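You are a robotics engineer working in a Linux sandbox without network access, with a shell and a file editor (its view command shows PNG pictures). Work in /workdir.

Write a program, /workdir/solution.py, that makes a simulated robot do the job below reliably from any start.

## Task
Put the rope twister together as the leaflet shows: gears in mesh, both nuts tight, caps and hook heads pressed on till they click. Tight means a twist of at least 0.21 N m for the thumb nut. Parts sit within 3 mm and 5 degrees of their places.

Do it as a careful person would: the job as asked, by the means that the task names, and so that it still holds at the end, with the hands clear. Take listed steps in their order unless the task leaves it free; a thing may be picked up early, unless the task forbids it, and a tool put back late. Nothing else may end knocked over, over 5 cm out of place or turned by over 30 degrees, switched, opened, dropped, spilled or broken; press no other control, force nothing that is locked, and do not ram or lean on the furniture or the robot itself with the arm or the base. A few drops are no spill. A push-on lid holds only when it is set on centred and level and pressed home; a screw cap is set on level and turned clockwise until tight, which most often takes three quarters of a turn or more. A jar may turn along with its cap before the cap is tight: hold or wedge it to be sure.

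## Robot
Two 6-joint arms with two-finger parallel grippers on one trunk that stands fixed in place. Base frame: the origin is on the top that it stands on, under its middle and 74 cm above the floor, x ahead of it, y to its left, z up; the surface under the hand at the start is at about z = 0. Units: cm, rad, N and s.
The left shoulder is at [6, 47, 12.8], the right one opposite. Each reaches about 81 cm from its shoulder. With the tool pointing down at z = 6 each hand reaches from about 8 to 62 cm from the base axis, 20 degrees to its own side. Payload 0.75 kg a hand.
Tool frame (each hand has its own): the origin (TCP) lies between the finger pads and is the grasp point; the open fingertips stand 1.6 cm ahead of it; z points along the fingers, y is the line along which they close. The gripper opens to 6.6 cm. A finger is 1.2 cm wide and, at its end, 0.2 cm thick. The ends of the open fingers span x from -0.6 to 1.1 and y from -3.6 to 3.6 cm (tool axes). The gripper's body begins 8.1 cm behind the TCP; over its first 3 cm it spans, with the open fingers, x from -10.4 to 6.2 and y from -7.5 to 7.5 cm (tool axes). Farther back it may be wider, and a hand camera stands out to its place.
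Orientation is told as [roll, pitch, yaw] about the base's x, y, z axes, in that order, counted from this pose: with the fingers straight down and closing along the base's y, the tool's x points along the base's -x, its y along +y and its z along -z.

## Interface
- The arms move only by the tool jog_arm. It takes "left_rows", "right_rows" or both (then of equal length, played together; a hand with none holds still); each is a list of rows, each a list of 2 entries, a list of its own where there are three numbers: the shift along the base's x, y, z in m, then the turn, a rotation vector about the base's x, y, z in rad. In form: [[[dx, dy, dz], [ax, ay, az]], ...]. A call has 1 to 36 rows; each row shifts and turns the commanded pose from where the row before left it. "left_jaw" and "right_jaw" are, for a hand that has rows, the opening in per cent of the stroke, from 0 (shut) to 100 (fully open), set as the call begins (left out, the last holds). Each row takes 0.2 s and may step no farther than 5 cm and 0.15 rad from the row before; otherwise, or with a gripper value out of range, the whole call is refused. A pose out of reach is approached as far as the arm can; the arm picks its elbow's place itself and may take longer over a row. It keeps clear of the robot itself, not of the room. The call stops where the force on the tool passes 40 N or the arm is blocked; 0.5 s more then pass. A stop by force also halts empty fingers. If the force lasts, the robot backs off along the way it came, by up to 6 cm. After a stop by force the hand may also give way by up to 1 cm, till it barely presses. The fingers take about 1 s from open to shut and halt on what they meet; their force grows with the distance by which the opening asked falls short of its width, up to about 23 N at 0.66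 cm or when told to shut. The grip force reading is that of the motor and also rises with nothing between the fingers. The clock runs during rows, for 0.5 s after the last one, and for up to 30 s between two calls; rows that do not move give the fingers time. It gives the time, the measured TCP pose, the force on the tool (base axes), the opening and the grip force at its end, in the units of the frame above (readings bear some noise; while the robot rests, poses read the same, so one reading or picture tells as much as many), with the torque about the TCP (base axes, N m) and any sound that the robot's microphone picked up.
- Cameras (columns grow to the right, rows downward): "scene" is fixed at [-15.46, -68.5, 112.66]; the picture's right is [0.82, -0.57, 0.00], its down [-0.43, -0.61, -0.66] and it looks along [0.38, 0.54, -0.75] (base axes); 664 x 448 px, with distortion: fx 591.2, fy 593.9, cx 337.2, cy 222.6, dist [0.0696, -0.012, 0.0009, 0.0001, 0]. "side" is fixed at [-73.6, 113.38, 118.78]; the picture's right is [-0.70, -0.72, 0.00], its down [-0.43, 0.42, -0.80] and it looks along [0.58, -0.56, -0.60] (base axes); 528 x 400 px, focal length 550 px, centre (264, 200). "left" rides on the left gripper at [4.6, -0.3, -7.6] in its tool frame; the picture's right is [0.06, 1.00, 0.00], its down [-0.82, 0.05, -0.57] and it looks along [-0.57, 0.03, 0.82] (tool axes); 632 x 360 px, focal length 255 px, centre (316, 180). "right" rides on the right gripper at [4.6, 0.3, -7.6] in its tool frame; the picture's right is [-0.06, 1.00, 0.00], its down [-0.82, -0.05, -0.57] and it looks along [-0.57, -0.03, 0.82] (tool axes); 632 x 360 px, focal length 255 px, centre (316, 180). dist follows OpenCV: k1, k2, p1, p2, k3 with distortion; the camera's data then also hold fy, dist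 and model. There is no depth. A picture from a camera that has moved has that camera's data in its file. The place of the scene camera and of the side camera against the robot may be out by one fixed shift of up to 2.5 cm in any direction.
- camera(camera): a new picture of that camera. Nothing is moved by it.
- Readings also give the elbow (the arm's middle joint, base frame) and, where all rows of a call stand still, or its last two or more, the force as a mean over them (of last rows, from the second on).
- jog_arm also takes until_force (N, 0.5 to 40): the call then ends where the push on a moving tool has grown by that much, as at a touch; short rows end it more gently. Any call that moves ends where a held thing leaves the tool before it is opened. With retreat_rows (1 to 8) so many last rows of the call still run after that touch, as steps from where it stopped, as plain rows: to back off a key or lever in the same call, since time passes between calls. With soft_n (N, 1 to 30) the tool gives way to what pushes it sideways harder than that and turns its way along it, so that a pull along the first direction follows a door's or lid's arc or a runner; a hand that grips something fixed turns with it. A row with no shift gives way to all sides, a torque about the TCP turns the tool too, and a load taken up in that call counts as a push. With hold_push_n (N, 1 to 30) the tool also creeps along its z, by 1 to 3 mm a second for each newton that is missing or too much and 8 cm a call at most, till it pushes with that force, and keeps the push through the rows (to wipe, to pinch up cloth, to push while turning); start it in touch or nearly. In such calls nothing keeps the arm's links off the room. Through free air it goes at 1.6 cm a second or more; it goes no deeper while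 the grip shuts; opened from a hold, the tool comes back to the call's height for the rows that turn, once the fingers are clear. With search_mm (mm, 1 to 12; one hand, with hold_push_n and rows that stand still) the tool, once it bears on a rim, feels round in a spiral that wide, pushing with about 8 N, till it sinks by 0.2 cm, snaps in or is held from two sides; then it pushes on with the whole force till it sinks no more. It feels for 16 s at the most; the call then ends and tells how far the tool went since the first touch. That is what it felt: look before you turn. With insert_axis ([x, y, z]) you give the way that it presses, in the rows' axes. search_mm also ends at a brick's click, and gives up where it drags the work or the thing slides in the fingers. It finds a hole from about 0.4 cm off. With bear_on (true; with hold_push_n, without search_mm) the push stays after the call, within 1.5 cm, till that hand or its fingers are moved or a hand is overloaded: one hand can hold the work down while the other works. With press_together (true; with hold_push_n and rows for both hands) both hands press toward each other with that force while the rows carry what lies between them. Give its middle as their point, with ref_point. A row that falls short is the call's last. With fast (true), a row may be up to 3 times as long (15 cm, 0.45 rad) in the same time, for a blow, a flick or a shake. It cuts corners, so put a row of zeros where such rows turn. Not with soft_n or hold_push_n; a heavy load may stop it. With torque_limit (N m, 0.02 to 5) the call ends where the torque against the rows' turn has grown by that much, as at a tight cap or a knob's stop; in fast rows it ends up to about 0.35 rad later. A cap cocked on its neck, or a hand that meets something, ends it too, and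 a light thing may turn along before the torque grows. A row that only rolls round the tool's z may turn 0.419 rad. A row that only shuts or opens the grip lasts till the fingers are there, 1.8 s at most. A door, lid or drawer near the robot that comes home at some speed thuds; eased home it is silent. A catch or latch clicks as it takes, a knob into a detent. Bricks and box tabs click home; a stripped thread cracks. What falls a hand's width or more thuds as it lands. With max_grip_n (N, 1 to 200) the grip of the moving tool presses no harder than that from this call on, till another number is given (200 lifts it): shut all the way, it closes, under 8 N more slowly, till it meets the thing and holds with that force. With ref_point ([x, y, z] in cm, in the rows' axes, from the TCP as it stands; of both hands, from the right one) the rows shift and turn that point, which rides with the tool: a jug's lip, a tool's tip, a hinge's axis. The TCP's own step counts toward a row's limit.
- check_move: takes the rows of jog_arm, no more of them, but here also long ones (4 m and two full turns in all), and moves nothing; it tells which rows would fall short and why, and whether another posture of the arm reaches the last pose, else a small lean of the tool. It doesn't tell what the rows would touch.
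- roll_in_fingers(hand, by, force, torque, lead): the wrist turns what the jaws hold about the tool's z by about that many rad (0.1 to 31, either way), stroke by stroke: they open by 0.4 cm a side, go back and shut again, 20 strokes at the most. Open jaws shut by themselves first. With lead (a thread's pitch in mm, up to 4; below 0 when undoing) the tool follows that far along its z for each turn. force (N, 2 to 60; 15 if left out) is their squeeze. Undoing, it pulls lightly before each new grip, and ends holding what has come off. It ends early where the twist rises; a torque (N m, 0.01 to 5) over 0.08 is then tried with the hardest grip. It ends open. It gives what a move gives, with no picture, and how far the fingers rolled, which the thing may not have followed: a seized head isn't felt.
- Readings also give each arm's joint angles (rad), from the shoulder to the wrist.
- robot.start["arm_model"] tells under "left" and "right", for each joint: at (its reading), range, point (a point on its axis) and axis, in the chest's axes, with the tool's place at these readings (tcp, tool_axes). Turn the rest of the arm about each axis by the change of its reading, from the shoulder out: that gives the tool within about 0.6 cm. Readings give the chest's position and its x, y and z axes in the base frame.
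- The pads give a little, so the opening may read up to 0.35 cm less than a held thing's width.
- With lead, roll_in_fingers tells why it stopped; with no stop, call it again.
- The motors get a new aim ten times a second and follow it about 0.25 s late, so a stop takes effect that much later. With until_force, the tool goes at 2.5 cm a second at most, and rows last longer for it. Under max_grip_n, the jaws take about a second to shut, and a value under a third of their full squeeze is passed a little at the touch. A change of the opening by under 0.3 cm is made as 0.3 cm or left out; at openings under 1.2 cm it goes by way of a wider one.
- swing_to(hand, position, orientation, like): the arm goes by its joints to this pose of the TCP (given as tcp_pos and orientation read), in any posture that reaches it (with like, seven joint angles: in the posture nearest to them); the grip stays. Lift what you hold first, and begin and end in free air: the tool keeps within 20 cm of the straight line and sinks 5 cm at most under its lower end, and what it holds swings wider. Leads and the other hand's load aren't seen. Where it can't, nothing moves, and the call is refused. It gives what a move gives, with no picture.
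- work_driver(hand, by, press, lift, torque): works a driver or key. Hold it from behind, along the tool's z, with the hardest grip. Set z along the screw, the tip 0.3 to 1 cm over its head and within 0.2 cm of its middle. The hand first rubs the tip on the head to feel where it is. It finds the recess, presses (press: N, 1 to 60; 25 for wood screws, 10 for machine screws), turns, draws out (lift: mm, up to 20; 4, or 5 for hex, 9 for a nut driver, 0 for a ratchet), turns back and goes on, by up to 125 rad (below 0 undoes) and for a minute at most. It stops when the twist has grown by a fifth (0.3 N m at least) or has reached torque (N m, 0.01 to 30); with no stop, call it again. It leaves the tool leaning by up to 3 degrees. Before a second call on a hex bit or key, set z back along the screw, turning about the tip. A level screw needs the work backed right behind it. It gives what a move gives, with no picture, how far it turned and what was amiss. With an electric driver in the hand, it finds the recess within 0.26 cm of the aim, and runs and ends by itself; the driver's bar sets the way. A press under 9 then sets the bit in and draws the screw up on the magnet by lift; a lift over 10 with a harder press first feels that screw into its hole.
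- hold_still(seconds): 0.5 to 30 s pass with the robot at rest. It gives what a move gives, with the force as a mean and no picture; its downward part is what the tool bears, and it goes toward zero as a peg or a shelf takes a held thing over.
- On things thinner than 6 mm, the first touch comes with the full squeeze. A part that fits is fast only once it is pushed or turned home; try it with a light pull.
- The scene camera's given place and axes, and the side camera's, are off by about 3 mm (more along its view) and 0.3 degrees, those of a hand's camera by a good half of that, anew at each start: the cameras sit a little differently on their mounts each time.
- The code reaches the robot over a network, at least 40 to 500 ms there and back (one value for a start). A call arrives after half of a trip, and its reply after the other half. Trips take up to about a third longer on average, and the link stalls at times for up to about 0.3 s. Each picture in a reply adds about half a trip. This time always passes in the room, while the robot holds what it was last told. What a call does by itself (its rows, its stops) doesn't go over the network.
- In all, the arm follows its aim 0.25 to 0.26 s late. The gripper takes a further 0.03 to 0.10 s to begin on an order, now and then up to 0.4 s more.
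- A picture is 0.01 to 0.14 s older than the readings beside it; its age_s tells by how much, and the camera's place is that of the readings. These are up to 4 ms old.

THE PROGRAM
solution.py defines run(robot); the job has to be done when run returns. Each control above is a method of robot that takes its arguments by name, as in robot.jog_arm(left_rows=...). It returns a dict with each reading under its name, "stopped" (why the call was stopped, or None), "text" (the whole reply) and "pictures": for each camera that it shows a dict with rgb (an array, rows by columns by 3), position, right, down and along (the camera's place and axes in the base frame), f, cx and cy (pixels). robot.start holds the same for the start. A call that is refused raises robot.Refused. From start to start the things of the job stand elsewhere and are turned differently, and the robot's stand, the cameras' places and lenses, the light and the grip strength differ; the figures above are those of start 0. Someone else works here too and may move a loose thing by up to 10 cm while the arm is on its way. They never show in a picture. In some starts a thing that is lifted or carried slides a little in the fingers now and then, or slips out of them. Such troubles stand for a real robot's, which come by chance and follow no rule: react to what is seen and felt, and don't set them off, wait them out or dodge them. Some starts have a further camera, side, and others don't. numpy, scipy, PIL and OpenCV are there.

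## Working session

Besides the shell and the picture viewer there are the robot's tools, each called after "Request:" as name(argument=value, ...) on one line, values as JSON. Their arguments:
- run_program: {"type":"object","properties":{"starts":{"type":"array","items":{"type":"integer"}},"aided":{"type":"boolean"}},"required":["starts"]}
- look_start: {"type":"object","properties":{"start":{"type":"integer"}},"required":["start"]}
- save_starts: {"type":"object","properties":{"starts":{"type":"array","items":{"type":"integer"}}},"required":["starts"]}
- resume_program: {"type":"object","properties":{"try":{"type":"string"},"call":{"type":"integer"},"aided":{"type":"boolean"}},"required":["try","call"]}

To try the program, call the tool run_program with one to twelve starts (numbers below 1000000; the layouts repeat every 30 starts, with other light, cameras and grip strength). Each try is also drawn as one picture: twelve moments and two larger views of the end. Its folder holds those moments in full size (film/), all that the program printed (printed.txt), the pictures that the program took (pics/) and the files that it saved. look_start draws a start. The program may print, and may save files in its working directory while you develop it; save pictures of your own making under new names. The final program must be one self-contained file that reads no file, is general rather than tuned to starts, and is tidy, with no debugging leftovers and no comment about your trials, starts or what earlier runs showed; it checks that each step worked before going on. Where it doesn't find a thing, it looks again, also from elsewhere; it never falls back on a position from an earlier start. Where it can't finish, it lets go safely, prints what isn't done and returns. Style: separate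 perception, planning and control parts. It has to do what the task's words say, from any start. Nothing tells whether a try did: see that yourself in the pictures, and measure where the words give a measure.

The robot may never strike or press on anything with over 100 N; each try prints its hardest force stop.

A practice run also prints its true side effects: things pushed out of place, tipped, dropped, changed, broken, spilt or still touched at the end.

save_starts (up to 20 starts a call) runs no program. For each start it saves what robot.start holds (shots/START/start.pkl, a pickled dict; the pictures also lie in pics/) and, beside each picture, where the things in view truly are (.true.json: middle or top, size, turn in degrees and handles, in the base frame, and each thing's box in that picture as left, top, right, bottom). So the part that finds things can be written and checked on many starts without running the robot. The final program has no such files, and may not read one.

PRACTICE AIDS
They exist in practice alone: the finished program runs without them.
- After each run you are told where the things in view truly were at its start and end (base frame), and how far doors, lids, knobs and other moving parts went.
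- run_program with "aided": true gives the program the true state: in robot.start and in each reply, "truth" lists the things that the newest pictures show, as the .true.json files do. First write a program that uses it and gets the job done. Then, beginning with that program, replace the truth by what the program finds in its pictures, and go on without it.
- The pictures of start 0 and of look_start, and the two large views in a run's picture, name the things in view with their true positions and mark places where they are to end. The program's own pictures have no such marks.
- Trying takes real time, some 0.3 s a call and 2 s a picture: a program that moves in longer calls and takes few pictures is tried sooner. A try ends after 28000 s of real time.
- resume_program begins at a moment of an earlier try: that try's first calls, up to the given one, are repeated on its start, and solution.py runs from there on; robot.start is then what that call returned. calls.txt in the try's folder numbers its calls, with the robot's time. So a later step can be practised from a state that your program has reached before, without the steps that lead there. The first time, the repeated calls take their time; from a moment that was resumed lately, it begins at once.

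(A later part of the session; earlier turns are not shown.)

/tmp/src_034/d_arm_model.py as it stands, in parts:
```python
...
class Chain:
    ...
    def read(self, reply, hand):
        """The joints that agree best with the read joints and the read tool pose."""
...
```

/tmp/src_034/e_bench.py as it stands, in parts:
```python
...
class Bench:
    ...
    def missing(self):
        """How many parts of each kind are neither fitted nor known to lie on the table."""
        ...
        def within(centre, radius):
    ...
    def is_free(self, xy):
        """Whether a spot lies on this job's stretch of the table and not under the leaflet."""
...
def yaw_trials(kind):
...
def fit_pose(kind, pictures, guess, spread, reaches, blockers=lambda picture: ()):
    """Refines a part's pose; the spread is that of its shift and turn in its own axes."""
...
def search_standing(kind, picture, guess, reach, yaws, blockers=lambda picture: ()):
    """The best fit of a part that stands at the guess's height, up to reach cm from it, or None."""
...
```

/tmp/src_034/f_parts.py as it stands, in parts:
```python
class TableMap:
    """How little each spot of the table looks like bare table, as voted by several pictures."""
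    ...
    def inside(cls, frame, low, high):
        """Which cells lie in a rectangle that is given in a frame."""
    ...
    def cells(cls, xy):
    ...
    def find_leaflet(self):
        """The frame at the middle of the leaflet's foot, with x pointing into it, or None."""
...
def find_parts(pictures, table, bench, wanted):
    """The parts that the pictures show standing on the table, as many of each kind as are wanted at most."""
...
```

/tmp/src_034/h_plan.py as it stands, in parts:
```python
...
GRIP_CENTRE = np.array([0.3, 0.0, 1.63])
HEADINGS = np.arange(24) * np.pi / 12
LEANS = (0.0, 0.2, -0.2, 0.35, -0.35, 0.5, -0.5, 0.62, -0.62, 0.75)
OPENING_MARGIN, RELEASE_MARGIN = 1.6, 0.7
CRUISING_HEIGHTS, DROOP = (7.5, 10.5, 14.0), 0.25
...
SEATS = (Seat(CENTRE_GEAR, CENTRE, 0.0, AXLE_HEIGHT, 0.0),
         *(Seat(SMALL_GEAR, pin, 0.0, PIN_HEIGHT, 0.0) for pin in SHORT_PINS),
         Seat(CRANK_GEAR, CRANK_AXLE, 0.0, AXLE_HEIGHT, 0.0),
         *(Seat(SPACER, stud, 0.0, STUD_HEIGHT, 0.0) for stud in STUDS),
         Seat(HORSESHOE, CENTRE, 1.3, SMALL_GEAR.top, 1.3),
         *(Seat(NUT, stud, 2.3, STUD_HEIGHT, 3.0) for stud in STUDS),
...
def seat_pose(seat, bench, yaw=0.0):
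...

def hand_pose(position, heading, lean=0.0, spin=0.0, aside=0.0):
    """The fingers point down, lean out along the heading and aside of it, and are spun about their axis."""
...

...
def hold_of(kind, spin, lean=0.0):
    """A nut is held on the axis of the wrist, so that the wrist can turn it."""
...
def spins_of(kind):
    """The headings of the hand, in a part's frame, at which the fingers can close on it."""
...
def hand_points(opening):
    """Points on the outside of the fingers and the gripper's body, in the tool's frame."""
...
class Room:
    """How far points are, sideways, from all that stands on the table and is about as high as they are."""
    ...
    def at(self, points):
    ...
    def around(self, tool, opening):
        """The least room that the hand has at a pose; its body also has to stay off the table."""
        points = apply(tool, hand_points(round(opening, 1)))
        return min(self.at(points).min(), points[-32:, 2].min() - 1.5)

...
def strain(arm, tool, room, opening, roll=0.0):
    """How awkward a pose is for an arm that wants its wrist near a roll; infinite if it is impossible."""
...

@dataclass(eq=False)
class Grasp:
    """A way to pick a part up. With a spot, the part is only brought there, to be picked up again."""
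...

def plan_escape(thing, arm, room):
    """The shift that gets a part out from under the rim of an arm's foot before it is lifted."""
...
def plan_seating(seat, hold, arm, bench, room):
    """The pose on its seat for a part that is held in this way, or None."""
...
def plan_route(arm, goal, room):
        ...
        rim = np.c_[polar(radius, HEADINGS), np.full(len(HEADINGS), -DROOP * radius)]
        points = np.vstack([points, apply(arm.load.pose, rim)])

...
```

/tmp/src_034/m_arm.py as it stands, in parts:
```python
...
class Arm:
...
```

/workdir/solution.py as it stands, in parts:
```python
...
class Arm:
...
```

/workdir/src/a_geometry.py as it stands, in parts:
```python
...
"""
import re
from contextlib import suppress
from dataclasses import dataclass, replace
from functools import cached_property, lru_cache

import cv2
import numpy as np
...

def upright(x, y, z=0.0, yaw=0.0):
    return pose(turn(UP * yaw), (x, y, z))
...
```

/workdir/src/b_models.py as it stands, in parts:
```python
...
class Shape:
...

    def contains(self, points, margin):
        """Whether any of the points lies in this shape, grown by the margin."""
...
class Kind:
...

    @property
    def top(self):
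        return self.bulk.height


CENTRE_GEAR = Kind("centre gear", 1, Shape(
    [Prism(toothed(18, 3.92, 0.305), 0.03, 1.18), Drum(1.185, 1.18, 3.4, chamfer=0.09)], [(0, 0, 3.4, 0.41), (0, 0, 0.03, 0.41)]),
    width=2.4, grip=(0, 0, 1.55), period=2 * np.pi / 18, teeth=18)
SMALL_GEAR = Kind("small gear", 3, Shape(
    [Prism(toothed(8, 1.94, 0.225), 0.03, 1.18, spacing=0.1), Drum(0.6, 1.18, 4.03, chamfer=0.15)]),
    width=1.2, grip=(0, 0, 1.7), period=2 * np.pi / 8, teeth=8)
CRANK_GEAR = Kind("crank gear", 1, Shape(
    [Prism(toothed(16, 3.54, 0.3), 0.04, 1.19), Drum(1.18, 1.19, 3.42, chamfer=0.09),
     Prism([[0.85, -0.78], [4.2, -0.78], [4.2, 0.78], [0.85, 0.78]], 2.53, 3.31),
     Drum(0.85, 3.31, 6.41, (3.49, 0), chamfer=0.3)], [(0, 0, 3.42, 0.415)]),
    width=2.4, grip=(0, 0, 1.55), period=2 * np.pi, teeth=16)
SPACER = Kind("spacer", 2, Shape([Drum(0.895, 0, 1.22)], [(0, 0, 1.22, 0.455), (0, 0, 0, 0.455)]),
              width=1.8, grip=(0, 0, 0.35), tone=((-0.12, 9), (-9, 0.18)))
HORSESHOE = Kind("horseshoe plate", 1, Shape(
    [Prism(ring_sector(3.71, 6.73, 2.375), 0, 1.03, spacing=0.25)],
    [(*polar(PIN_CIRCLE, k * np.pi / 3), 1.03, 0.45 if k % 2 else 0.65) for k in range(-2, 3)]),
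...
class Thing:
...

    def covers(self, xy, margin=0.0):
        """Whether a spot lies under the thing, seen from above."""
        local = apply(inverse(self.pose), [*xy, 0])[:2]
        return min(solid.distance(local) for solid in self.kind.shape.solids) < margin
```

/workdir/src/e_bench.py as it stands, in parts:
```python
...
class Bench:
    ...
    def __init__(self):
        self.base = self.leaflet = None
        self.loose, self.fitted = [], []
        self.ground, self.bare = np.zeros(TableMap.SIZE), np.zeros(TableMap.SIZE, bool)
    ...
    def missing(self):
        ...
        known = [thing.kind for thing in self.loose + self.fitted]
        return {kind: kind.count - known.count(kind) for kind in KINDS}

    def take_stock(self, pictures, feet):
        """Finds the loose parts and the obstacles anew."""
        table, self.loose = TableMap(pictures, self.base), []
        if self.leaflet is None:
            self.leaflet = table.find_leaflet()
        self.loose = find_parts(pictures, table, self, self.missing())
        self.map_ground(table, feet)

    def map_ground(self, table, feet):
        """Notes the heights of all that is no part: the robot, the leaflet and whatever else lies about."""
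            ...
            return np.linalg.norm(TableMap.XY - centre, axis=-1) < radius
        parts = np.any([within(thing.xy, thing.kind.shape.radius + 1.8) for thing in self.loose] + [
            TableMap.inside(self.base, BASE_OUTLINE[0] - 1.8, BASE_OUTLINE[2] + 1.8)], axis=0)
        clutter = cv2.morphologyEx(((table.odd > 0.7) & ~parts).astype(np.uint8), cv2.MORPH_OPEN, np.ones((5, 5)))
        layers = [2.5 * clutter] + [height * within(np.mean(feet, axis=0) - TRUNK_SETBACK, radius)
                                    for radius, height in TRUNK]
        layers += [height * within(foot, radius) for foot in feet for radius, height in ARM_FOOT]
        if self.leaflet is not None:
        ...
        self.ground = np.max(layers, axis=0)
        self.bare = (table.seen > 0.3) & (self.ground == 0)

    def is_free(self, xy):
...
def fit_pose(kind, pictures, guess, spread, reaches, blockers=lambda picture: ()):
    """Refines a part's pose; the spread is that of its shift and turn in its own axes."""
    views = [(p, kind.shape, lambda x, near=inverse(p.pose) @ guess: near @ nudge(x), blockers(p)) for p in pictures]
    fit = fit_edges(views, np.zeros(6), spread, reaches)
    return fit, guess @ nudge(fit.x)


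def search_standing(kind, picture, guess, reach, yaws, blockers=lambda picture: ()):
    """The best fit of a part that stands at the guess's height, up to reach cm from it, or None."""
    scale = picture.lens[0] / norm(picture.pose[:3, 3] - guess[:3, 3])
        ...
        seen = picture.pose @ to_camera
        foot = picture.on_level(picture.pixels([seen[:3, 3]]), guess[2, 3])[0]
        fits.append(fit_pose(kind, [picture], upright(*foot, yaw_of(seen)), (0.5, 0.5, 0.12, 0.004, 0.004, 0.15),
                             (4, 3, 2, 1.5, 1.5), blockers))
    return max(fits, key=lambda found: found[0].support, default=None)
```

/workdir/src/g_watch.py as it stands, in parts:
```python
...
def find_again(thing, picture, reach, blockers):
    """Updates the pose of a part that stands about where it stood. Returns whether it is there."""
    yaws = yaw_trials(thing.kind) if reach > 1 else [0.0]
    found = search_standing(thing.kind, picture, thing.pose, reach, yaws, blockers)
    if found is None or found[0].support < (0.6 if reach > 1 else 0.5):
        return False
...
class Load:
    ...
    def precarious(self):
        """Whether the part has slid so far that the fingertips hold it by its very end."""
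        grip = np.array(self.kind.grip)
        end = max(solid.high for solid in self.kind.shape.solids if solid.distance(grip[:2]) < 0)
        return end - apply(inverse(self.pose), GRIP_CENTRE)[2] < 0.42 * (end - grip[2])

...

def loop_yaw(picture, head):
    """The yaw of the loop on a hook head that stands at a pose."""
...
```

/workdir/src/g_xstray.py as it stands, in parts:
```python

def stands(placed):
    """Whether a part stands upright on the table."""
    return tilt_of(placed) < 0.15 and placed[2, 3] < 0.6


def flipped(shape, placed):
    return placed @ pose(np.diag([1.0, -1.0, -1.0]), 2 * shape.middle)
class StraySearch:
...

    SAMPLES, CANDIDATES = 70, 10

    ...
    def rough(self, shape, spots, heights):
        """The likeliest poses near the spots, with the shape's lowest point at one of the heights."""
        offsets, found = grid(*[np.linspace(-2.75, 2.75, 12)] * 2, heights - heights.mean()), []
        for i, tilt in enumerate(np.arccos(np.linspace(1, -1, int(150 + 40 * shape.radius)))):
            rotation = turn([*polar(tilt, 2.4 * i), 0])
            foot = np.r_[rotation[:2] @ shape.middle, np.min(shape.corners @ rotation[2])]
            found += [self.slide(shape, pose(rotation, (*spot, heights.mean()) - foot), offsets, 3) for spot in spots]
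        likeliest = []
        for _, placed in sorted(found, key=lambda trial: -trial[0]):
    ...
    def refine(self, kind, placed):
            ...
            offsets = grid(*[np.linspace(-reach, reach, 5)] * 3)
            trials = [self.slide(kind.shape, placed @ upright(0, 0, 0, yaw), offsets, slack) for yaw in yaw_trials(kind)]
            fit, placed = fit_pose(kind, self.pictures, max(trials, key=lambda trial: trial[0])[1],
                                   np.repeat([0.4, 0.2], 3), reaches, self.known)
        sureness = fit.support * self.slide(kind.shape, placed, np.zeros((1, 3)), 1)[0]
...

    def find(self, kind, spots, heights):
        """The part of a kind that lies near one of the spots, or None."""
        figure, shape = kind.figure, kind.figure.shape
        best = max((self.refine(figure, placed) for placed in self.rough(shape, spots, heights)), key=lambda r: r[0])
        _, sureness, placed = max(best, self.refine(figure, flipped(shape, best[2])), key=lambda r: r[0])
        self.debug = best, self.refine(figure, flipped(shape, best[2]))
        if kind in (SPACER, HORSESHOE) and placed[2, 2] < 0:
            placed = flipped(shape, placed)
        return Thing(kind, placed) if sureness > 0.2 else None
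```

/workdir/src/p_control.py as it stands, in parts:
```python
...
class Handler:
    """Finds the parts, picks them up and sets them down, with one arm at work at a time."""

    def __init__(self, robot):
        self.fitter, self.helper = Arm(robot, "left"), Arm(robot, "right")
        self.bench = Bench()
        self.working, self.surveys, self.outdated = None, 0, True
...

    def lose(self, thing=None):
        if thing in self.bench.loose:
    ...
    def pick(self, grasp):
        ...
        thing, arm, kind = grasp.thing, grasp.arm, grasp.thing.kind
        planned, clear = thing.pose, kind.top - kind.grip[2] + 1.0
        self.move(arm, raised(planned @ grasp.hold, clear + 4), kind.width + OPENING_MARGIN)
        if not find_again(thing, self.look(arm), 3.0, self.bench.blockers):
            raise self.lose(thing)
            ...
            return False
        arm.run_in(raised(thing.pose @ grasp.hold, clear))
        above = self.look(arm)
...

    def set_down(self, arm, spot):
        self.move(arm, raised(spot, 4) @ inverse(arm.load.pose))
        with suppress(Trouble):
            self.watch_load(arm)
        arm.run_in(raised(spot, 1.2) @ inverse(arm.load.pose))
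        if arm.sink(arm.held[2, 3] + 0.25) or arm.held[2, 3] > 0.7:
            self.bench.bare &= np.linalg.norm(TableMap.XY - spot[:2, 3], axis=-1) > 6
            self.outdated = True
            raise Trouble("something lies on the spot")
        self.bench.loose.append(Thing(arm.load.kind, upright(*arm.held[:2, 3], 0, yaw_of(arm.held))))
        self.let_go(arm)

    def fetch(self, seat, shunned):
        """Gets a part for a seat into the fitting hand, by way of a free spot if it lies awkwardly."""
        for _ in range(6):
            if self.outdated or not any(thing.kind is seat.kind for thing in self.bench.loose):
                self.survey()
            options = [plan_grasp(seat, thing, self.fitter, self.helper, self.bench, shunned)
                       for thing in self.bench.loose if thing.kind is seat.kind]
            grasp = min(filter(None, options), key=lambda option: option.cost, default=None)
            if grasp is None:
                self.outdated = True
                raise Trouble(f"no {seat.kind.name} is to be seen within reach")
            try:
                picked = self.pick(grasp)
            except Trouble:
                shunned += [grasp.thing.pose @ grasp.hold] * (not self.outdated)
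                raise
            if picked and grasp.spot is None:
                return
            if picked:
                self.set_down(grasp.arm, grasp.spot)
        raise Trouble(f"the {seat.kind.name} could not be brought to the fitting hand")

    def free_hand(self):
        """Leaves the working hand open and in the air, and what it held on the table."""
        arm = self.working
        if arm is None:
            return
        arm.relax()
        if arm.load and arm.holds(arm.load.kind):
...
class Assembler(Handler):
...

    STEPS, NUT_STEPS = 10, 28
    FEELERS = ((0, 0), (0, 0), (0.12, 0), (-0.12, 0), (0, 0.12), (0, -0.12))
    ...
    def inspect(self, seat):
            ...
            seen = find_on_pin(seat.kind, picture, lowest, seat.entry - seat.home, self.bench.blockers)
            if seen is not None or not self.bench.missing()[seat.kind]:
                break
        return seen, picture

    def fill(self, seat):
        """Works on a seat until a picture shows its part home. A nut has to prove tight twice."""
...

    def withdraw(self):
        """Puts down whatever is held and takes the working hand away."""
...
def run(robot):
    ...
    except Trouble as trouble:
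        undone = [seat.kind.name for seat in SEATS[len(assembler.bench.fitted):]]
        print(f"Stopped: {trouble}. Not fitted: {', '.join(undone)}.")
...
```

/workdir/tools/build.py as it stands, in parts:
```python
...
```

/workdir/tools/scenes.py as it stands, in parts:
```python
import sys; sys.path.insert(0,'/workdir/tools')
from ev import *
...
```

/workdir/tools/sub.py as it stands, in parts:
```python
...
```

```bash
cd /workdir; cp -r src /tmp/src_pre035
cat > /tmp/e1.py <<'EOF'
import sys; sys.path.insert(0,'/workdir/tools')
from sub import sub
sub('a_geometry','from functools import cached_property, lru_cache\n','from functools import cached_property, lru_cache\nfrom itertools import product\n')
sub('a_geometry','''def upright(x, y, z=0.0, yaw=0.0):''','''def nudged(frame, step):
    """A frame after a shift and a turn about its origin, both in the outer axes."""
    return pose(turn(step[3:]) @ frame[:3, :3], frame[:3, 3] + step[:3])


def upright(x, y, z=0.0, yaw=0.0):''')
# models
sub('b_models','''    [Prism(toothed(18, 3.92, 0.305), 0.03, 1.18), Drum(1.185, 1.18, 3.4, chamfer=0.09)], [(0, 0, 3.4, 0.41), (0, 0, 0.03, 0.41)]),
''','''    [Prism(toothed(18, 3.92, 0.305), 0.03, 1.18), Drum(1.185, 1.18, 3.4, chamfer=0.09)],
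    [(0, 0, 3.4, 0.41), (0, 0, 0.03, 0.41)]),
''')
sub('b_models','''        return self.bulk.height

''','''        return self.bulk.height

    @cached_property
    def end(self):
        """The height up to which the fingers find a hold above the grip point."""
        return max(solid.high for solid in self.shape.solids if solid.distance(np.array(self.grip[:2])) < 0)

    @property
    def steadiness(self):
        """The tilt from which the part falls back onto its foot."""
        return 0.9 if self.shape.radius > 1.5 else 0.4

''')
sub('b_models','''    def contains(self, points, margin):''','''    def grounded(self, rotation):
        """The pose in which the shape is so turned and touches the table, with its middle over the origin."""
        return pose(rotation, -np.r_[rotation[:2] @ self.middle, np.min(self.corners @ rotation[2])])

    def contains(self, points, margin):''')
sub('b_models','''    def covers(self, xy, margin=0.0):
        """Whether a spot lies under the thing, seen from above."""
        local = apply(inverse(self.pose), [*xy, 0])[:2]
        return min(solid.distance(local) for solid in self.kind.shape.solids) < margin
''','''    @property
    def middle(self):
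        return apply(self.pose, UP * self.kind.top / 2)

    @property
    def top(self):
        return apply(self.pose, self.kind.bulk.corners)[:, 2].max()

    @property
    def stands(self):
        """Whether the thing stands upright on the table."""
        return tilt_of(self.pose) < 0.15 and self.pose[2, 3] < 0.6

    def covers(self, xy, margin=0.0):
        """Whether a spot lies under the thing, seen from above."""
        return self.kind.bulk.contains(apply(inverse(self.pose), [(*xy, z) for z in np.arange(0, self.top)]), margin)

    def is_among(self, things):
        return any(other.kind is self.kind and norm(other.middle - self.middle) < 1 for other in things)
''')
# bench
sub('e_bench','''    """Refines a part's pose; the spread is that of its shift and turn in its own axes."""
    views = [(p, kind.shape, lambda x, near=inverse(p.pose) @ guess: near @ nudge(x), blockers(p)) for p in pictures]
    fit = fit_edges(views, np.zeros(6), spread, reaches)
    return fit, guess @ nudge(fit.x)
''','''    """Refines a part's pose; the spread is that of its shift and its turn."""
    views = [(p, kind.shape, lambda x, eye=inverse(p.pose): eye @ nudged(guess, x), blockers(p)) for p in pictures]
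    fit = fit_edges(views, np.zeros(6), spread, reaches)
    return fit, nudged(guess, fit.x)
''')
sub('e_bench','''def search_standing(kind, picture, guess, reach, yaws, blockers=lambda picture: ()):
    """The best fit of a part that stands at the guess's height, up to reach cm from it, or None."""''','''def search_near(kind, picture, guess, reach, yaws, blockers=lambda picture: ()):
    """The best fit of a part that has the guess's height and tilt and is up to reach cm from it, or None."""''')
sub('e_bench','''        foot = picture.on_level(picture.pixels([seen[:3, 3]]), guess[2, 3])[0]
        fits.append(fit_pose(kind, [picture], upright(*foot, yaw_of(seen)), (0.5, 0.5, 0.12, 0.004, 0.004, 0.15),
                             (4, 3, 2, 1.5, 1.5), blockers))''','''        foot = picture.on_level(picture.pixels([seen[:3, 3]]), guess[2, 3])[0]
        moved = pose(guess[:3, :3] @ turn(UP * yaw_of(inverse(guess) @ seen)), foot)
        fits.append(fit_pose(kind, [picture], moved, (0.5, 0.5, 0.12, 0.004, 0.004, 0.15), (4, 3, 2, 1.5, 1.5),
                             blockers))''')
sub('f_parts','search_standing(','search_near(')
sub('g_watch','search_standing(','search_near(')
sub('e_bench','''        self.base = self.leaflet = None
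''','''        self.base = self.leaflet = self.table = self.feet = self.backdrop = None
''')
sub('e_bench','''        return {kind: kind.count - known.count(kind) for kind in KINDS}
''','''        return Counter({kind: kind.count for kind in KINDS}) - Counter(known)
''')
sub('a_geometry','import re\n','import re\nfrom collections import Counter\n')
sub('e_bench','''        table, self.loose = TableMap(pictures, self.base), []
        if self.leaflet is None:
            self.leaflet = table.find_leaflet()
        self.loose = find_parts(pictures, table, self, self.missing())
        self.map_ground(table, feet)

    def map_ground(self, table, feet):''','''        self.table, self.feet, self.loose = TableMap(pictures, self.base), feet, []
        if self.leaflet is None:
            self.leaflet = self.table.find_leaflet()
        self.loose = find_parts(pictures, self.table, self, self.missing())
        self.map_ground()

    def map_ground(self):''')
sub('e_bench','''        parts = np.any([within(thing.xy, thing.kind.shape.radius + 1.8) for thing in self.loose] + [
            TableMap.inside(self.base, BASE_OUTLINE[0] - 1.8, BASE_OUTLINE[2] + 1.8)], axis=0)
        clutter = cv2.morphologyEx(((table.odd > 0.7) & ~parts).astype(np.uint8), cv2.MORPH_OPEN, np.ones((5, 5)))
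        layers = [2.5 * clutter] + [height * within(np.mean(feet, axis=0) - TRUNK_SETBACK, radius)
                                    for radius, height in TRUNK]
        layers += [height * within(foot, radius) for foot in feet for radius, height in ARM_FOOT]''','''        parts = np.any([within(thing.middle[:2], thing.kind.shape.radius + 1.8) for thing in self.loose] + [
            TableMap.inside(self.base, BASE_OUTLINE[0] - 1.8, BASE_OUTLINE[2] + 1.8)], axis=0)
        odd = self.table.odd * ~parts
        if self.backdrop is None:
            self.backdrop = cv2.dilate(odd, np.ones((5, 5))) > 0.35
        layers = [2.5 * cv2.morphologyEx((odd > 0.7).astype(np.uint8), cv2.MORPH_OPEN, np.ones((5, 5)))]
        layers += [height * within(np.mean(self.feet, axis=0) - TRUNK_SETBACK, radius) for radius, height in TRUNK]
        layers += [height * within(foot, radius) for foot in self.feet for radius, height in ARM_FOOT]''')
sub('e_bench','''        self.bare = (table.seen > 0.3) & (self.ground == 0)
''','''        self.bare = (self.table.seen > 0.3) & (self.ground == 0)

    def strange_spots(self):
        """Where the table shows something that is no known part; what was not there at first comes first."""
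        spots = [xy for xy in self.table.spots(0, 1)
                 if self.is_free(xy) and not any(thing.covers(xy, 1.5) for thing in self.loose)]
        return sorted(spots, key=lambda xy: self.backdrop[TableMap.cells(xy)])
''')
# watch
sub('g_watch','''        grip = np.array(self.kind.grip)
        end = max(solid.high for solid in self.kind.shape.solids if solid.distance(grip[:2]) < 0)
        return end - apply(inverse(self.pose), GRIP_CENTRE)[2] < 0.42 * (end - grip[2])''','''        left = self.kind.end - apply(inverse(self.pose), GRIP_CENTRE)[2]
        return tilt_of(-self.pose) < 0.85 and left < 0.42 * (self.kind.end - self.kind.grip[2])''')
sub('g_watch','''    """Updates the pose of a part that stands about where it stood. Returns whether it is there."""''','''    """Updates the pose of a part that lies about where it lay. Returns whether it is there."""''')
sub('g_watch','''    if found is None or found[0].support < (0.6 if reach > 1 else 0.5):''','''    if found is None or found[0].support < (0.6 if reach > 1 else 0.5 if thing.stands else 0.35):''')
# strays
s=open('/workdir/src/g_xstray.py').read()
s=s.replace('''def stands(placed):
    """Whether a part stands upright on the table."""
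    return tilt_of(placed) < 0.15 and placed[2, 3] < 0.6


''','')
s=s.replace('''            rotation = turn([*polar(tilt, 2.4 * i), 0])
            foot = np.r_[rotation[:2] @ shape.middle, np.min(shape.corners @ rotation[2])]
            found += [self.slide(shape, pose(rotation, (*spot, heights.mean()) - foot), offsets, 3) for spot in spots]
''','''            placed = shape.grounded(turn([*polar(tilt, 2.4 * i), 0]))
            found += [self.slide(shape, upright(*spot, heights.mean()) @ placed, offsets, 3) for spot in spots]
''')
s=s.replace('''            trials = [self.slide(kind.shape, placed @ upright(0, 0, 0, yaw), offsets, slack) for yaw in yaw_trials(kind)]
''','''            trials = [self.slide(kind.shape, placed @ upright(0, 0, 0, yaw), offsets, slack)
                      for yaw in yaw_trials(kind)]
''')
s=s[:s.index('    def find(self, kind')]+'''    def find(self, kind, spots, heights):
        """The weight of evidence for the likeliest part of a kind near the spots, its sureness, and the part."""
        figure, shape, known = kind.figure, kind.figure.shape, self.bench.loose + self.bench.fitted
        fits = [self.refine(figure, placed) for placed in self.rough(shape, spots, heights)]
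        fits.append(self.refine(figure, flipped(shape, max(fits, key=lambda fit: fit[0])[2])))
        evidence, sureness, placed = max(fits, key=lambda fit: fit[0] * (not Thing(kind, fit[2]).is_among(known)))
        if kind in (SPACER, HORSESHOE) and placed[2, 2] < 0:
            placed = flipped(shape, placed)
        return evidence, sureness, Thing(kind, placed)

    @staticmethod
    def likeliest(finds, least):
        return max([(0, 0, None)] + [find for find in finds if find[1] > least], key=lambda find: find[0])[2]

    def on_table(self, xy):
        """The missing part that lies on the table at a spot, or None."""
        finds = []
        for kind in self.bench.missing():
            steps = np.arange(np.ceil(kind.shape.radius / self.REACH))
            finds.append(self.find(kind, xy + 2 * self.REACH * (grid(steps, steps) - steps.mean()), np.zeros(1)))
        return self.likeliest(finds, 0.36)

    def on_base(self):
        """A missing part that lies on the base, or None."""
        spots = apply(self.bench.base, grid([-6, 0, 6, 11], [-5.5, 0, 5.5], [0]))[:, :2]
        return self.likeliest([self.find(kind, spots, np.arange(1.3, 7, 0.5)) for kind in self.bench.missing()], 0.2)
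'''
s=s.replace('SAMPLES, CANDIDATES = 70, 10','SAMPLES, CANDIDATES, REACH = 70, 10, 2.75').replace('np.linspace(-2.75, 2.75, 12)','np.linspace(-self.REACH, self.REACH, 12)')
open('/workdir/src/g_xstray.py','w').write(s)

# planning
sub('h_plan','OPENING_MARGIN, RELEASE_MARGIN = 1.6, 0.7','OPENING_MARGIN, NARROW_MARGIN, RELEASE_MARGIN = 1.6, 0.8, 0.7')
sub('h_plan','''def hand_pose(position''','''def open_seats(bench):
    return [seat for seat in SEATS if not Thing(seat.kind, seat_pose(seat, bench)).is_among(bench.fitted)]


def hand_pose(position''')
sub('h_plan','''        """The least room that the hand has at a pose; its body also has to stay off the table."""
        points = apply(tool, hand_points(round(opening, 1)))
        return min(self.at(points).min(), points[-32:, 2].min() - 1.5)''','''        """The least room that the hand has at a pose; its body and its fingers also have to stay off the table."""
        points = apply(tool, hand_points(round(opening, 1)))
        return min(self.at(points).min(), points[-32:, 2].min() - 1.5, 10 * points[:, 2].min() + 1)''')
s=open('/workdir/src/h_plan.py').read()
a=s.index('@dataclass(eq=False)\nclass Grasp'); b=s.index('def plan_escape')
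s=s[:a]+'''def resting(kind, hold):
    """The pose in which a held part can be set down: as upright as the hand's lean allows, or else lying."""
    tilt = max(tilt_of(-hold) - (0.63 if hold[2, 0] > 0.3 else 0.76), 0)
    if tilt > kind.steadiness:
        tilt = max(tilt, np.pi / 2)
    return kind.shape.grounded(turn(tilt * unit(np.cross(UP, hold[:3, 2]))))


@lru_cache(maxsize=None)
def pinches(kind):
    """Holds across a part's waist from all round, with which it can be set down more upright, and their costs."""
    waist, found = np.r_[kind.grip[:2], (kind.grip[2] + kind.end) / 2 - 0.15], []
    for along, spin, lean, depth in product((0, 0.4, -0.4, 0.8, -0.8) if kind is HORSESHOE else (0,),
                                            HEADINGS if kind is CRANK_GEAR else spins_of(kind),
                                            np.arange(-21, 22) * np.pi / 24, (0.3, 0.7)):
        hold = upright(0, 0, 0, along) @ hand_pose(waist, spin, lean) @ upright(*(UP * depth - GRIP_CENTRE))
        rest = resting(kind, hold)
        if tilt_of(rest) < 2 and apply(rest @ hold, hand_points(kind.width))[:, 2].min() > 0.1:
            found.append((hold, abs(along) + 0.5 * abs(lean) + 2 * tilt_of(rest) + 0.7 - depth))
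    return found


@dataclass(eq=False)
class Grasp:
    """A way to pick a part up. With a spot, the part is only brought there, to be picked up again."""
    thing: Thing
    arm: "Arm"
    hold: np.ndarray
    opening: float
    cost: float
    spot: np.ndarray = None

    @property
    def tool(self):
        return self.thing.pose @ self.hold

    @property
    def depth(self):
        """How far the fingers come down from a little above the part."""
        return self.thing.top + 1.0 - apply(self.tool, hand_points(self.opening))[:, 2].min()

    @property
    def grazes(self):
        """Whether the hand would meet the part on its way down."""
        points = apply(self.tool, hand_points(self.opening)) + np.arange(0, self.depth, 0.4)[:, None, None] * UP
        return self.thing.kind.bulk.contains(apply(inverse(self.thing.pose), points.reshape(-1, 3)), 0.1)


def holds_for(thing, leans):
    """The holds that suit a part as it lies, and their costs."""
    kind = thing.kind
    if thing.stands:
        return [(hold_of(kind, spin, lean), abs(lean) + 0.3 * (lean < 0) + 2 * (kind is CRANK_GEAR and np.cos(spin) < 0))
                for lean in leans for spin in spins_of(kind)]
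    tilts = [tilt_of(-thing.pose @ hold) for hold, _ in pinches(kind)]
    return [(hold, cost + 0.5 * tilt) for (hold, cost), tilt in zip(pinches(kind), tilts) if tilt < 0.85]


def grasps(thing, arm, room, leans):
    """The ways in which an arm can pick a part up, best first; the fingers open less only where they have to."""
    found = []
    for hold, cost in holds_for(thing, leans):
        for margin, risk in ((OPENING_MARGIN, 0.0), (NARROW_MARGIN, 2.5)):
            grasp = Grasp(thing, arm, hold, thing.kind.width + margin, cost + risk)
            grasp.cost += strain(arm, grasp.tool, room, grasp.opening)
            if np.isfinite(grasp.cost) and (thing.stands or not grasp.grazes):
                found.append(grasp)
                break
    return sorted(found, key=lambda grasp: grasp.cost)


def plan_spot(kind, arm, hold, start, fitter, bench, room):
    """The cost and the pose of a free place where an arm can set a part down for the fitting arm."""
    rest = resting(kind, hold)
    hand, settled = rest @ hold, rest if tilt_of(rest) > kind.steadiness else np.eye(4)
    xy = TableMap.XY[::4, ::4].reshape(-1, 2)
    space = room.at(np.c_[xy, np.zeros(len(xy))]) - kind.shape.radius - tilt_of(settled)
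    away = np.linalg.norm(xy - fitter.chain.shoulder[:2], axis=1)
    own = np.linalg.norm(xy - arm.chain.shoulder[:2], axis=1) - arm.chain.hand_length * np.sin(tilt_of(-hand))
    costs = (0.3 * np.maximum(3.5 - space, 0) ** 2 + 0.015 * np.linalg.norm(xy - start, axis=1)
             + 0.015 * np.linalg.norm(xy - bench.base[:2, 3], axis=1) + 0.1 * np.maximum(np.maximum(away, own) - 50, 0))
    costs[(space < 1.4) | (away > 54.5) | (own > 55) | (away < 22) | ~bench.bare[TableMap.cells(xy)]] = np.inf
    for i in np.argsort(costs)[:min(np.isfinite(costs).sum(), 40)]:
        places = [upright(*xy[i], 0, yaw) for yaw in bearing(arm.chain.shoulder, xy[i]) - heading_of(hand) + HEADINGS]
        strains = [strain(arm, place @ hand, room, kind.width + OPENING_MARGIN) for place in places]
        for j in np.argsort(strains)[:4]:
            onward = grasps(Thing(kind, places[j] @ settled), fitter, room, (0.0,)) if strains[j] < 1.5 else []
            if onward and onward[0].cost < 1.5 + tilt_of(settled):
                return costs[i] + strains[j] + onward[0].cost, places[j]
    return np.inf, None


def plan_grasp(seat, thing, fitter, helper, bench, shunned):
    """The best way to get a part to its seat, or None. Shunned are the hand's poses that did not work."""
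    room, best = Room(bench, thing), None

    def fresh(options):
        return [option for option in options if not any(
            norm(difference(option.tool, tool) * (1, 1, 1, 4, 4, 2)) < 1 for tool in shunned)]
    if thing.stands:
        best = next((option for option in fresh(grasps(thing, fitter, room, (0.0,)))
                     if plan_seating(seat, option.hold, fitter, bench, room) is not None), None)
    if best and best.cost < 1.2:
        return best
    tried = set()
    for option in sorted(fresh(grasps(thing, helper, room, LEANS) + grasps(thing, fitter, room, LEANS)),
                         key=lambda grasp: grasp.cost):
        manner = option.arm, *np.round(option.hold[2, :3], 2)
        if manner not in tried and (best is None or option.cost + 1 < best.cost):
            cost, spot = plan_spot(thing.kind, option.arm, option.hold, thing.xy, fitter, bench, room)
            if spot is not None and (best is None or option.cost + cost + 1 < best.cost):
                best = replace(option, cost=option.cost + cost + 1, spot=spot)
        tried.add(manner)
    return best


def plan_next(seat, fitter, helper, bench, shunned):
    """The next grasp on the way to filling a seat, or None: parts that have fallen come first, the highest first."""
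    for thing in sorted((thing for thing in bench.loose if not thing.stands), key=lambda thing: -thing.middle[2]):
        if grasp := plan_grasp(seat, thing, fitter, helper, bench, shunned):
            return grasp
    options = [plan_grasp(seat, thing, fitter, helper, bench, shunned)
               for thing in bench.loose if thing.kind is seat.kind and thing.stands]
    return min(filter(None, options), key=lambda option: option.cost, default=None)


'''+s[b:]
s=s.replace('''        points = np.vstack([points, apply(arm.load.pose, rim)])''','''        points = np.vstack([points, apply(arm.load.pose, np.vstack([rim, UP * arm.load.kind.top]))])''')
open('/workdir/src/h_plan.py','w').write(s)
EOF
python3 /tmp/e1.py && cat tools/core.py tools/ev.py | head -60
```

```text
import os; os.environ["OPENBLAS_NUM_THREADS"]="1"
import glob,pickle,sys
import numpy as np
np.set_printoptions(precision=3,suppress=True,linewidth=200)
for _f in sorted(glob.glob('/workdir/src/[a-z]_*.py')): exec(compile(open(_f).read(),_f,'exec'),globals())
from mont import mont
from ed import load,draw
from harness import *
def events(run): return pickle.load(open(f'/workdir/runs/{run}/events.pkl','rb'))
def crop(p,T,items=(),size=100,s=3,label=''):
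    u=p.pixels([T[:3,3]])[0]; M=np.array([[s,0,s*(size/2-u[0])],[0,s,s*(size/2-u[1])]])
    im=cv2.warpAffine(np.ascontiguousarray(p.rgb[...,::-1]),M,(int(size*s),)*2,flags=cv2.INTER_CUBIC)
    for (S,X),c in zip(items,[(255,0,0),(0,0,255),(0,255,0)]*9):
        for v in visible_edges(p,S,inverse(p.pose)@X)[1]: cv2.circle(im,tuple(np.rint((v*s+M[:,2])*16).astype(int)),12,c,-1,cv2.LINE_AA,4)
    cv2.putText(im,label,(3,14),0,.5,(0,255,255),1); return im
```

```bash
cd /workdir; cat > /tmp/e2.py <<'EOF'
import sys; sys.path.insert(0,'/workdir/tools')
from sub import sub
sub('h_plan','''    return [seat for seat in SEATS if not Thing(seat.kind, seat_pose(seat, bench)).is_among(bench.fitted)]
''','''    return [seat for seat in SEATS
            if not (bench.fitted and Thing(seat.kind, seat_pose(seat, bench)).is_among(bench.fitted))]
''')
sub('h_plan','''        return [(hold_of(kind, spin, lean), abs(lean) + 0.3 * (lean < 0) + 2 * (kind is CRANK_GEAR and np.cos(spin) < 0))
                for lean in leans for spin in spins_of(kind)]''','''        return [(hold_of(kind, spin, lean), abs(lean) + 0.3 * (lean < 0) + 2 * (kind is CRANK_GEAR and spin > 1))
                for lean in leans for spin in spins_of(kind)]''')
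sub('g_xstray','''            placed = flipped(shape, placed)
        return evidence, sureness, Thing(kind, placed)
''','''            placed = flipped(shape, placed)
        if Thing(kind, placed).stands:
            placed = upright(*placed[:2, 3], 0, yaw_of(placed))
        return evidence, sureness, Thing(kind, placed)
''')
sub('g_watch','''def loop_yaw(''','''def shows_on_pin(kind, pictures, lowest, span, blockers):
    return sum(find_on_pin(kind, picture, lowest, span, blockers) is not None for picture in pictures) >= 2


def knocked_gears(pictures, bench):
    """The small gears that are no longer on their short pins; under the horseshoe plate they cannot leave them."""
    if any(thing.kind is HORSESHOE for thing in bench.fitted):
        return []
    return [gear for gear in bench.fitted if gear.kind is SMALL_GEAR
            and not shows_on_pin(SMALL_GEAR, pictures, gear.pose, 0, lambda picture: bench.blockers(picture, gear))]


def loop_yaw(''')
sub('p_control','''    def lose(self, thing=None):''','''    def look_round(self, point):
        """Close pictures of a point from several sides, by the arm that can take more of them."""
        room, pictures = Room(self.bench), []
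        arm = max(self.fitter, self.helper, key=lambda arm: len(close_poses(arm, point, room)))
        for tool in close_poses(arm, point, room):
            self.move(arm, tool, arm.STROKE)
            pictures.append(self.look(arm))
        return pictures

    def look_round_base(self):
        return self.look_round(apply(self.bench.base, [2, 0, 1.5]))

    def examine(self, xy):
        """The missing part that lies at a spot of the table, in whatever posture, or None."""
        pictures = self.look_round(np.r_[xy, 1.0])
        return StraySearch(pictures, self.bench).on_table(xy) if pictures else None

    def search(self):
        """Surveys the table anew, and looks closely at what has changed on it and at the base."""
        bench, former = self.bench, [thing for thing in self.bench.loose if thing.stands]
        self.survey()
        for newcomer in [thing for thing in bench.loose if not thing.is_among(former)]:
            bench.loose.remove(newcomer)
            bench.loose.append(self.examine(newcomer.xy) or newcomer)
        for xy in bench.strange_spots()[:self.SPOTS]:
            if bench.missing() and not bench.accounts_for(xy) and (stray := self.examine(xy)):
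                bench.loose.append(stray)
        bench.map_ground()
        pictures = self.look_round_base()
        while bench.missing() and (stray := StraySearch(pictures, bench).on_base()):
            bench.loose.append(stray)
        if all(thing.stands for thing in bench.loose):
            for gear in knocked_gears(pictures, bench):
                bench.fitted.remove(gear)
                self.outdated = True

    def lose(self, thing=None):''')
sub('e_bench','''        spots = [xy for xy in self.table.spots(0, 1)
                 if self.is_free(xy) and not any(thing.covers(xy, 1.5) for thing in self.loose)]
''','''        spots = [xy for xy in self.table.spots(0, 1) if self.is_free(xy) and not self.accounts_for(xy)]
''')
sub('e_bench','''    def strange_spots(self):''','''    def accounts_for(self, xy):
        return any(thing.covers(xy, 1.5) for thing in self.loose)

    def strange_spots(self):''')
sub('p_control','''at work at a time."""

''','''at work at a time."""

    SPOTS, PICKS = 5, 8

''')
sub('p_control','''        planned, clear = thing.pose, kind.top - kind.grip[2] + 1.0
        self.move(arm, raised(planned @ grasp.hold, clear + 4), kind.width + OPENING_MARGIN)
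        if not find_again(thing, self.look(arm), 3.0, self.bench.blockers):''','''        planned, clear = thing.pose, grasp.depth
        self.move(arm, raised(grasp.tool, clear + 4), grasp.opening)
        if not find_again(thing, self.look(arm), 3.0 if thing.stands else 0.9, self.bench.blockers):''')
s=open('/workdir/src/p_control.py').read().replace('thing.pose @ grasp.hold','grasp.tool').replace('grasp.grasp.tool','grasp.tool'); open('/workdir/src/p_control.py','w').write(s)
s=open('/workdir/src/p_control.py').read()
a=s.index('    def set_down('); b=s.index('    def free_hand(')
s=s[:a]+'''    def set_down(self, arm, spot):
        """Sets the held part on a spot, as upright as the hand can."""
        kind = arm.load.kind

        def rest():
            return spot @ resting(kind, inverse(arm.load.pose))
        self.move(arm, raised(rest(), 4) @ inverse(arm.load.pose))
        with suppress(Trouble):
            self.watch_load(arm)
        arm.run_in(raised(rest(), 1.2) @ inverse(arm.load.pose))
        if arm.sink((arm.held - rest())[2, 3] + 0.25) or (arm.held - rest())[2, 3] > 0.7:
            self.bench.bare &= np.linalg.norm(TableMap.XY - spot[:2, 3], axis=-1) > 6
            self.outdated = True
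            raise Trouble("something lies on the spot")
        if Thing(kind, rest()).stands:
            self.bench.loose.append(Thing(kind, upright(*arm.held[:2, 3], 0, yaw_of(arm.held))))
        else:
            self.outdated = True
        self.let_go(arm)

    def fetch(self, seat, shunned):
        """Gets a part for a seat into the fitting hand, by way of a free spot if it lies awkwardly."""
        for _ in range(self.PICKS):
            if self.outdated or not any(thing.kind is seat.kind for thing in self.bench.loose):
                self.search()
            if open_seats(self.bench)[0] is not seat:
                raise Trouble("a gear has come off its pin")
            grasp = plan_next(seat, self.fitter, self.helper, self.bench, shunned)
            if grasp is None:
                self.outdated = True
                raise Trouble(f"no {seat.kind.name} is to be seen within reach")
            fallen = not grasp.thing.stands
            try:
                picked = self.pick(grasp)
            except Trouble:
                shunned += [grasp.tool] * (fallen or not self.outdated)
                raise
            finally:
                self.outdated |= fallen
            if picked and grasp.spot is None:
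                return
            if picked:
                self.set_down(grasp.arm, grasp.spot)
        raise Trouble(f"the {seat.kind.name} could not be brought to the fitting hand")

'''+s[b:]
a=s.index('    def fill('); b=s.index('    def withdraw(')
s=s[:a]+'''    def fell_on(self, seat):
        """Whether a part that went missing has landed on its pin, as seen from high above."""
        return seat.kind in self.bench.missing() and shows_on_pin(
            seat.kind, self.look_round_base(), seat_pose(seat, self.bench), seat.entry - seat.home, self.bench.blockers)

    def fill(self, seat):
        """Works on a seat until a picture shows its part home. A nut has to prove tight twice."""
        kind, seen, picture, shunned, troubles, proofs = seat.kind, None, None, [], [], 0
        for step in range(self.NUT_STEPS if kind is NUT else self.STEPS):
            if len(troubles) >= self.STEPS:
                break
            try:
                if seen is None:
                    fast = self.put_on(seat, shunned)
                else:
                    fast = self.screw_on(seen, step) if kind is NUT else self.press_on(seat, seen, picture)
            except Trouble as trouble:
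                fast = seat.rest == seat.home
                troubles.append(trouble)
                self.free_hand()
                if open_seats(self.bench)[0] is not seat:
                    return
                if seen is None and not self.fell_on(seat):
                    continue
            proofs = proofs + 1 if fast else 0
            seen, picture = self.inspect(seat)
            if seen is None:
                self.outdated = True
            elif proofs > (kind is NUT) and seen[2, 3] - BASE_TOP < seat.home + 0.33:
                return self.bench.fitted.append(Thing(kind, seat_pose(seat, self.bench, yaw_of(seen))))
            elif seat.rest == seat.home or seen[2, 3] - BASE_TOP > seat.rest + 0.6:
                self.bench.loose.append(Thing(kind, seen))
                seen = None
        raise Trouble(f"the {kind.name} would not go home" + (f" ({troubles[-1]})" if troubles else ""))

    def assemble(self):
        self.prepare()
        for _ in range(len(SEATS) + self.REPAIRS):
            if seats := open_seats(self.bench):
                self.fill(seats[0])
        if open_seats(self.bench):
            raise Trouble("the gears do not stay on their pins")

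'''+s[b:]
s=s.replace('STEPS, NUT_STEPS = 10, 28','STEPS, NUT_STEPS, REPAIRS = 10, 28, 8')
s=s.replace('''            if seen is not None or not self.bench.missing()[seat.kind]:
''','''            if seen is not None:
''')
s=s.replace('SEATS[len(assembler.bench.fitted):]]','open_seats(assembler.bench)]')
open('/workdir/src/p_control.py','w').write(s)
EOF
python3 /tmp/e2.py; sed -n '/def pick/,/def let_go/p' src/p_control.py; cp solution.py /tmp/sol_keep.py; python3 tools/build.py; cp /tmp/sol_keep.py solution.py
```

```text
    def pick(self, grasp):
        """Picks a part up. Returns False, with nothing touched, if it has moved so that the grasp is in doubt."""
        thing, arm, kind = grasp.thing, grasp.arm, grasp.thing.kind
        planned, clear = thing.pose, grasp.depth
        self.move(arm, raised(grasp.tool, clear + 4), grasp.opening)
        if not find_again(thing, self.look(arm), 3.0 if thing.stands else 0.9, self.bench.blockers):
            raise self.lose(thing)
        if norm(difference(thing.pose, planned) * (1, 1, 0, 0, 0, 4)) > 1.2:
            return False
        arm.run_in(raised(grasp.tool, clear))
        above = self.look(arm)
        if not find_again(thing, above, 0.8, self.bench.blockers):
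            raise self.lose(thing)
        if arm.miss(raised(grasp.tool, clear)) > 0.15:
            arm.settle(raised(grasp.tool, clear), 0.15)
        stopped = arm.descend(grasp.tool)
        fit, thing.pose = fit_pose(kind, [above, self.look(arm)], thing.pose, (0.3, 0.3, 0.1, 0.003, 0.003, 0.1),
                                   (4, 3, 2, 1.5, 1.5), self.bench.blockers)
        if fit.support < 0.35:
            raise self.lose(thing)
        if stopped or norm(difference(grasp.tool, arm.tool)[:3] * (1, 1, 1.5)) > 0.6:
            raise Trouble(f"the fingers did not get round the {kind.name}")
        arm.grip(0)
        if not arm.holds(kind):
            raise Trouble(f"the fingers did not close on the {kind.name}")
        picture = self.look(arm)
        arm.load = Load(kind, inverse(arm.tool) @ pinched(thing, arm.tool, picture), picture, arm.calibration.mount())
        self.bench.loose.remove(thing)
        escape = plan_escape(thing, arm, Room(self.bench))
        if escape.any():
            arm.glide(escape)
        arm.rise(4)
        self.watch_load(arm)
        return True

    def let_go(self, arm, height=5.0):
2331 lines; long: []
```

```bash
cd /workdir; cat > /tmp/e3.py <<'EOF'
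import sys; sys.path.insert(0,'/workdir/tools')
from sub import sub
sub('p_control','''        if Thing(kind, rest()).stands:
            self.bench.loose.append(Thing(kind, upright(*arm.held[:2, 3], 0, yaw_of(arm.held))))
        else:
            self.outdated = True
''','''        self.outdated |= not Thing(kind, rest()).stands
        if not self.outdated:
            self.bench.loose.append(Thing(kind, upright(*arm.held[:2, 3], 0, yaw_of(arm.held))))
''')
sub('p_control','''        """Sets the held part on a spot, as upright as the hand can."""''','''        """Sets the held part on a spot, as upright as the hand can. In any doubt it is left to the next search."""''')
sub('p_control','''        arm.relax()
        if arm.load and arm.holds(arm.load.kind):''','''        arm.relax()
        self.outdated |= arm.load is not None
        if arm.load and arm.holds(arm.load.kind):''')
sub('p_control','''        self.outdated |= arm.load is not None
        self.let_go(arm)''','''        self.let_go(arm)''')
EOF
python3 /tmp/e3.py
cat > tools/resc.py <<'EOF'
from scenes import *
import multiprocessing as mp
P=pickle.load(open('/tmp/astray.pkl','rb')); S=scenes()
def one(i):
    s=S[i]; a=undump('/workdir/runs/%s/ck/%d.pkl'%(s['run'],s['ck'])); b=a.bench; kind=NAMED[s['kind']]; t0=time.time()
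    th=Thing(kind,P[i]); out='%d %s %s %s tilt %.0f:'%(i,s['tag'],kind.name,th.middle.round(1),np.degrees(tilt_of(th.pose)))
    for _ in range(4):
        if th.stands: break
        b.loose.append(th); g=plan_grasp(open_seats(b)[0],th,a.fitter,a.helper,b,[]); b.loose.remove(th)
        if g is None: out+=' NONE'; break
        r=resting(kind,g.hold); out+=' | %s c%.1f op+%.1f wt%.2f lam%.2f rest%.2f'%(g.arm.hand[0],g.cost,g.opening-kind.width,tilt_of(-g.tool),tilt_of(-g.hold),tilt_of(r))+str(g.spot[:2,3].round())
        th=Thing(kind,g.spot@(np.eye(4) if tilt_of(r)<=kind.steadiness else kind.shape.grounded(turn(unit(turn_vector(r[:3,:3]))*np.pi/2))))
    return out+' (%.0fs)'%(time.time()-t0)
if __name__=='__main__':
    for o in mp.Pool(2).imap(one,[int(x) for x in sys.argv[1:]] or range(len(S))): print(o,flush=True)
EOF
python3 tools/resc.py
```

```text
multiprocessing.pool.RemoteTraceback: 
"""
Traceback (most recent call last):
  File "/workdir/tools/resc.py", line 6, in one
    th=Thing(kind,P[i]); out='%d %s %s %s tilt %.0f:'%(i,s['tag'],kind.name,th.middle.round(1),np.degrees(tilt_of(th.pose)))
                                                                            ^^^^^^^^^
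  File "/workdir/src/b_models.py", line 274, in middle
    return apply(self.pose, UP * self.kind.top / 2)
  File "/workdir/src/a_geometry.py", line 96, in apply
    return np.asarray(points, float) @ frame[:3, :3].T + frame[:3, 3]
                                       ~~~~~^^^^^^^^
TypeError: list indices must be integers or slices, not tuple
"""

The above exception was the direct cause of the following exception:

Traceback (most recent call last):
  File "/workdir/tools/resc.py", line 15, in <module>
    for o in mp.Pool(2).imap(one,[int(x) for x in sys.argv[1:]] or range(len(S))): print(o,flush=True)
             ~~~~~~~~~~~~~~~^^^^^^^^^^^^^^^^^^^^^^^^^^^^^^^^^^^^^^^^^^^^^^^^^^^^^
TypeError: list indices must be integers or slices, not tuple
```

```bash
cd /workdir; cat > tools/astray.py <<'EOF'
from scenes import *
import multiprocessing as mp
def one(i):
    cv2.setNumThreads(1)
    s=S[i]; a,pics=opened(s); b=a.bench; t=true_of(s,b); kind=NAMED[s['kind']]; t0=time.time()
    F=[]; f=StraySearch.find
    def g(*a): r=f(*a); F.append(r); return r
    StraySearch.find=g
    Q=StraySearch(pics,b); r=Q.on_base() if s['tag']=='base' else Q.on_table(s['point'][:2]); StraySearch.find=f
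    out='%d %s %s true %s %s (%.0fs) -> %s'%(i,s['tag'],kind.name,t['centre'],t.get('tilt'),time.time()-t0,r and (r.kind.name,r.middle.round(1),round(np.degrees(tilt_of(r.pose)))))
    for ev,su,th in F: out+=' | %s %.1f %.2f'%(th.kind.name[:3],ev,su)
    return out,r and r.pose
S=scenes()
if __name__=='__main__':
    ids=[int(x) for x in sys.argv[1:]] or range(len(S)); R={}
    for i,(o,r) in zip(ids,mp.Pool(2).imap(one,ids)): print(o,flush=True); R[i]=r
    if not sys.argv[1:]: pickle.dump(R,open('/tmp/astray.pkl','wb'))
EOF
timeout 570 python3 tools/astray.py
```

```text
0 base centre gear true [32.5, 16.7, 5.8] 52 (62s) -> ('centre gear', array([31.5, 16.5,  5.9]), 52) | cen 22.3 0.59
1 table spacer true [26.8, 29.9, 0.7] 180 (79s) -> ('spacer', array([25.7, 29.8,  0.6]), 0) | cen 1.1 0.06 | sma 1.3 0.08 | cra 1.4 0.07 | spa 12.7 0.75 | hoo 4.6 0.31
2 base small gear true [34.2, 18.0, 5.0] 0 (37s) -> ('small gear', array([33.8, 17.4,  5.1]), 0) | sma 16.6 0.52
3 base crank gear true [34.6, 11.7, 7.7] 35 (103s) -> ('crank gear', array([35. , 12.9,  7.6]), 36) | cra 15.9 0.43
4 table thumb nut true [16.2, 10.0, 0.9] 180 (56s) -> ('thumb nut', array([16.7, 10.5,  1. ]), 179) | cra 0.6 0.04 | thu 14.8 0.66
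5 table hook head true [28.4, 30.5, 1.0] 90 (68s) -> ('hook head', array([28.3, 31.4,  1.2]), 88) | cra 1.0 0.06 | spa 3.6 0.29 | thu 3.9 0.26 | axl 3.7 0.33 | hoo 13.7 0.67
6 base spacer true [37.9, 16.4, 3.3] 31 (23s) -> ('spacer', array([36.8, 15.1,  3.4]), 29) | spa 5.4 0.37
7 table hook head true [49.1, -7.5, 1.0] 90 (8s) -> ('hook head', array([47.4, -9.1,  1.2]), 88) | spa 4.2 0.32 | hoo 10.5 0.53
8 table hook head true [35.4, 36.9, 1.0] 90 (72s) -> ('hook head', array([34.9, 35.8,  1.1]), 91) | spa 2.3 0.20 | hor 2.9 0.18 | thu 3.2 0.22 | hoo 11.3 0.58
9 base horseshoe plate true [29.9, 18.4, 6.2] 9 (155s) -> ('horseshoe plate', array([30. , 17.7,  6.4]), 9) | hor 21.7 0.55
10 table hook head true [32.3, -18.2, 1.0] 90 (106s) -> ('hook head', array([ 32.6, -18. ,   1.2]), 89) | hor 1.9 0.10 | thu 4.2 0.28 | hoo 13.0 0.65
11 table axle cap true [43.8, -0.9, 0.9] 90 (79s) -> ('axle cap', array([44.2, -0.7,  1. ]), 91) | hor 3.8 0.19 | thu 2.3 0.18 | axl 7.8 0.60 | hoo 2.0 0.17
12 base horseshoe plate true [36.4, 14.1, 5.4] 21 (146s) -> ('horseshoe plate', array([36.3, 14.2,  5.2]), 22) | hor 19.8 0.53
13 table hook head true [17.8, 12.5, 1.0] 90 (72s) -> ('hook head', array([14.9, 10. ,  2. ]), 0) | hor 1.0 0.06 | thu 5.1 0.32 | hoo 12.1 0.64
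14 base thumb nut true [36.4, 16.7, 4.4] 57 (32s) -> ('thumb nut', array([36.1, 16.5,  4.5]), 59) | thu 8.0 0.41
15 table hook head true [12.0, 24.1, 1.0] 90 (6s) -> ('hook head', array([11.6, 24. ,  1. ]), 91) | thu 3.5 0.30 | axl 3.1 0.34 | hoo 10.1 0.63
```

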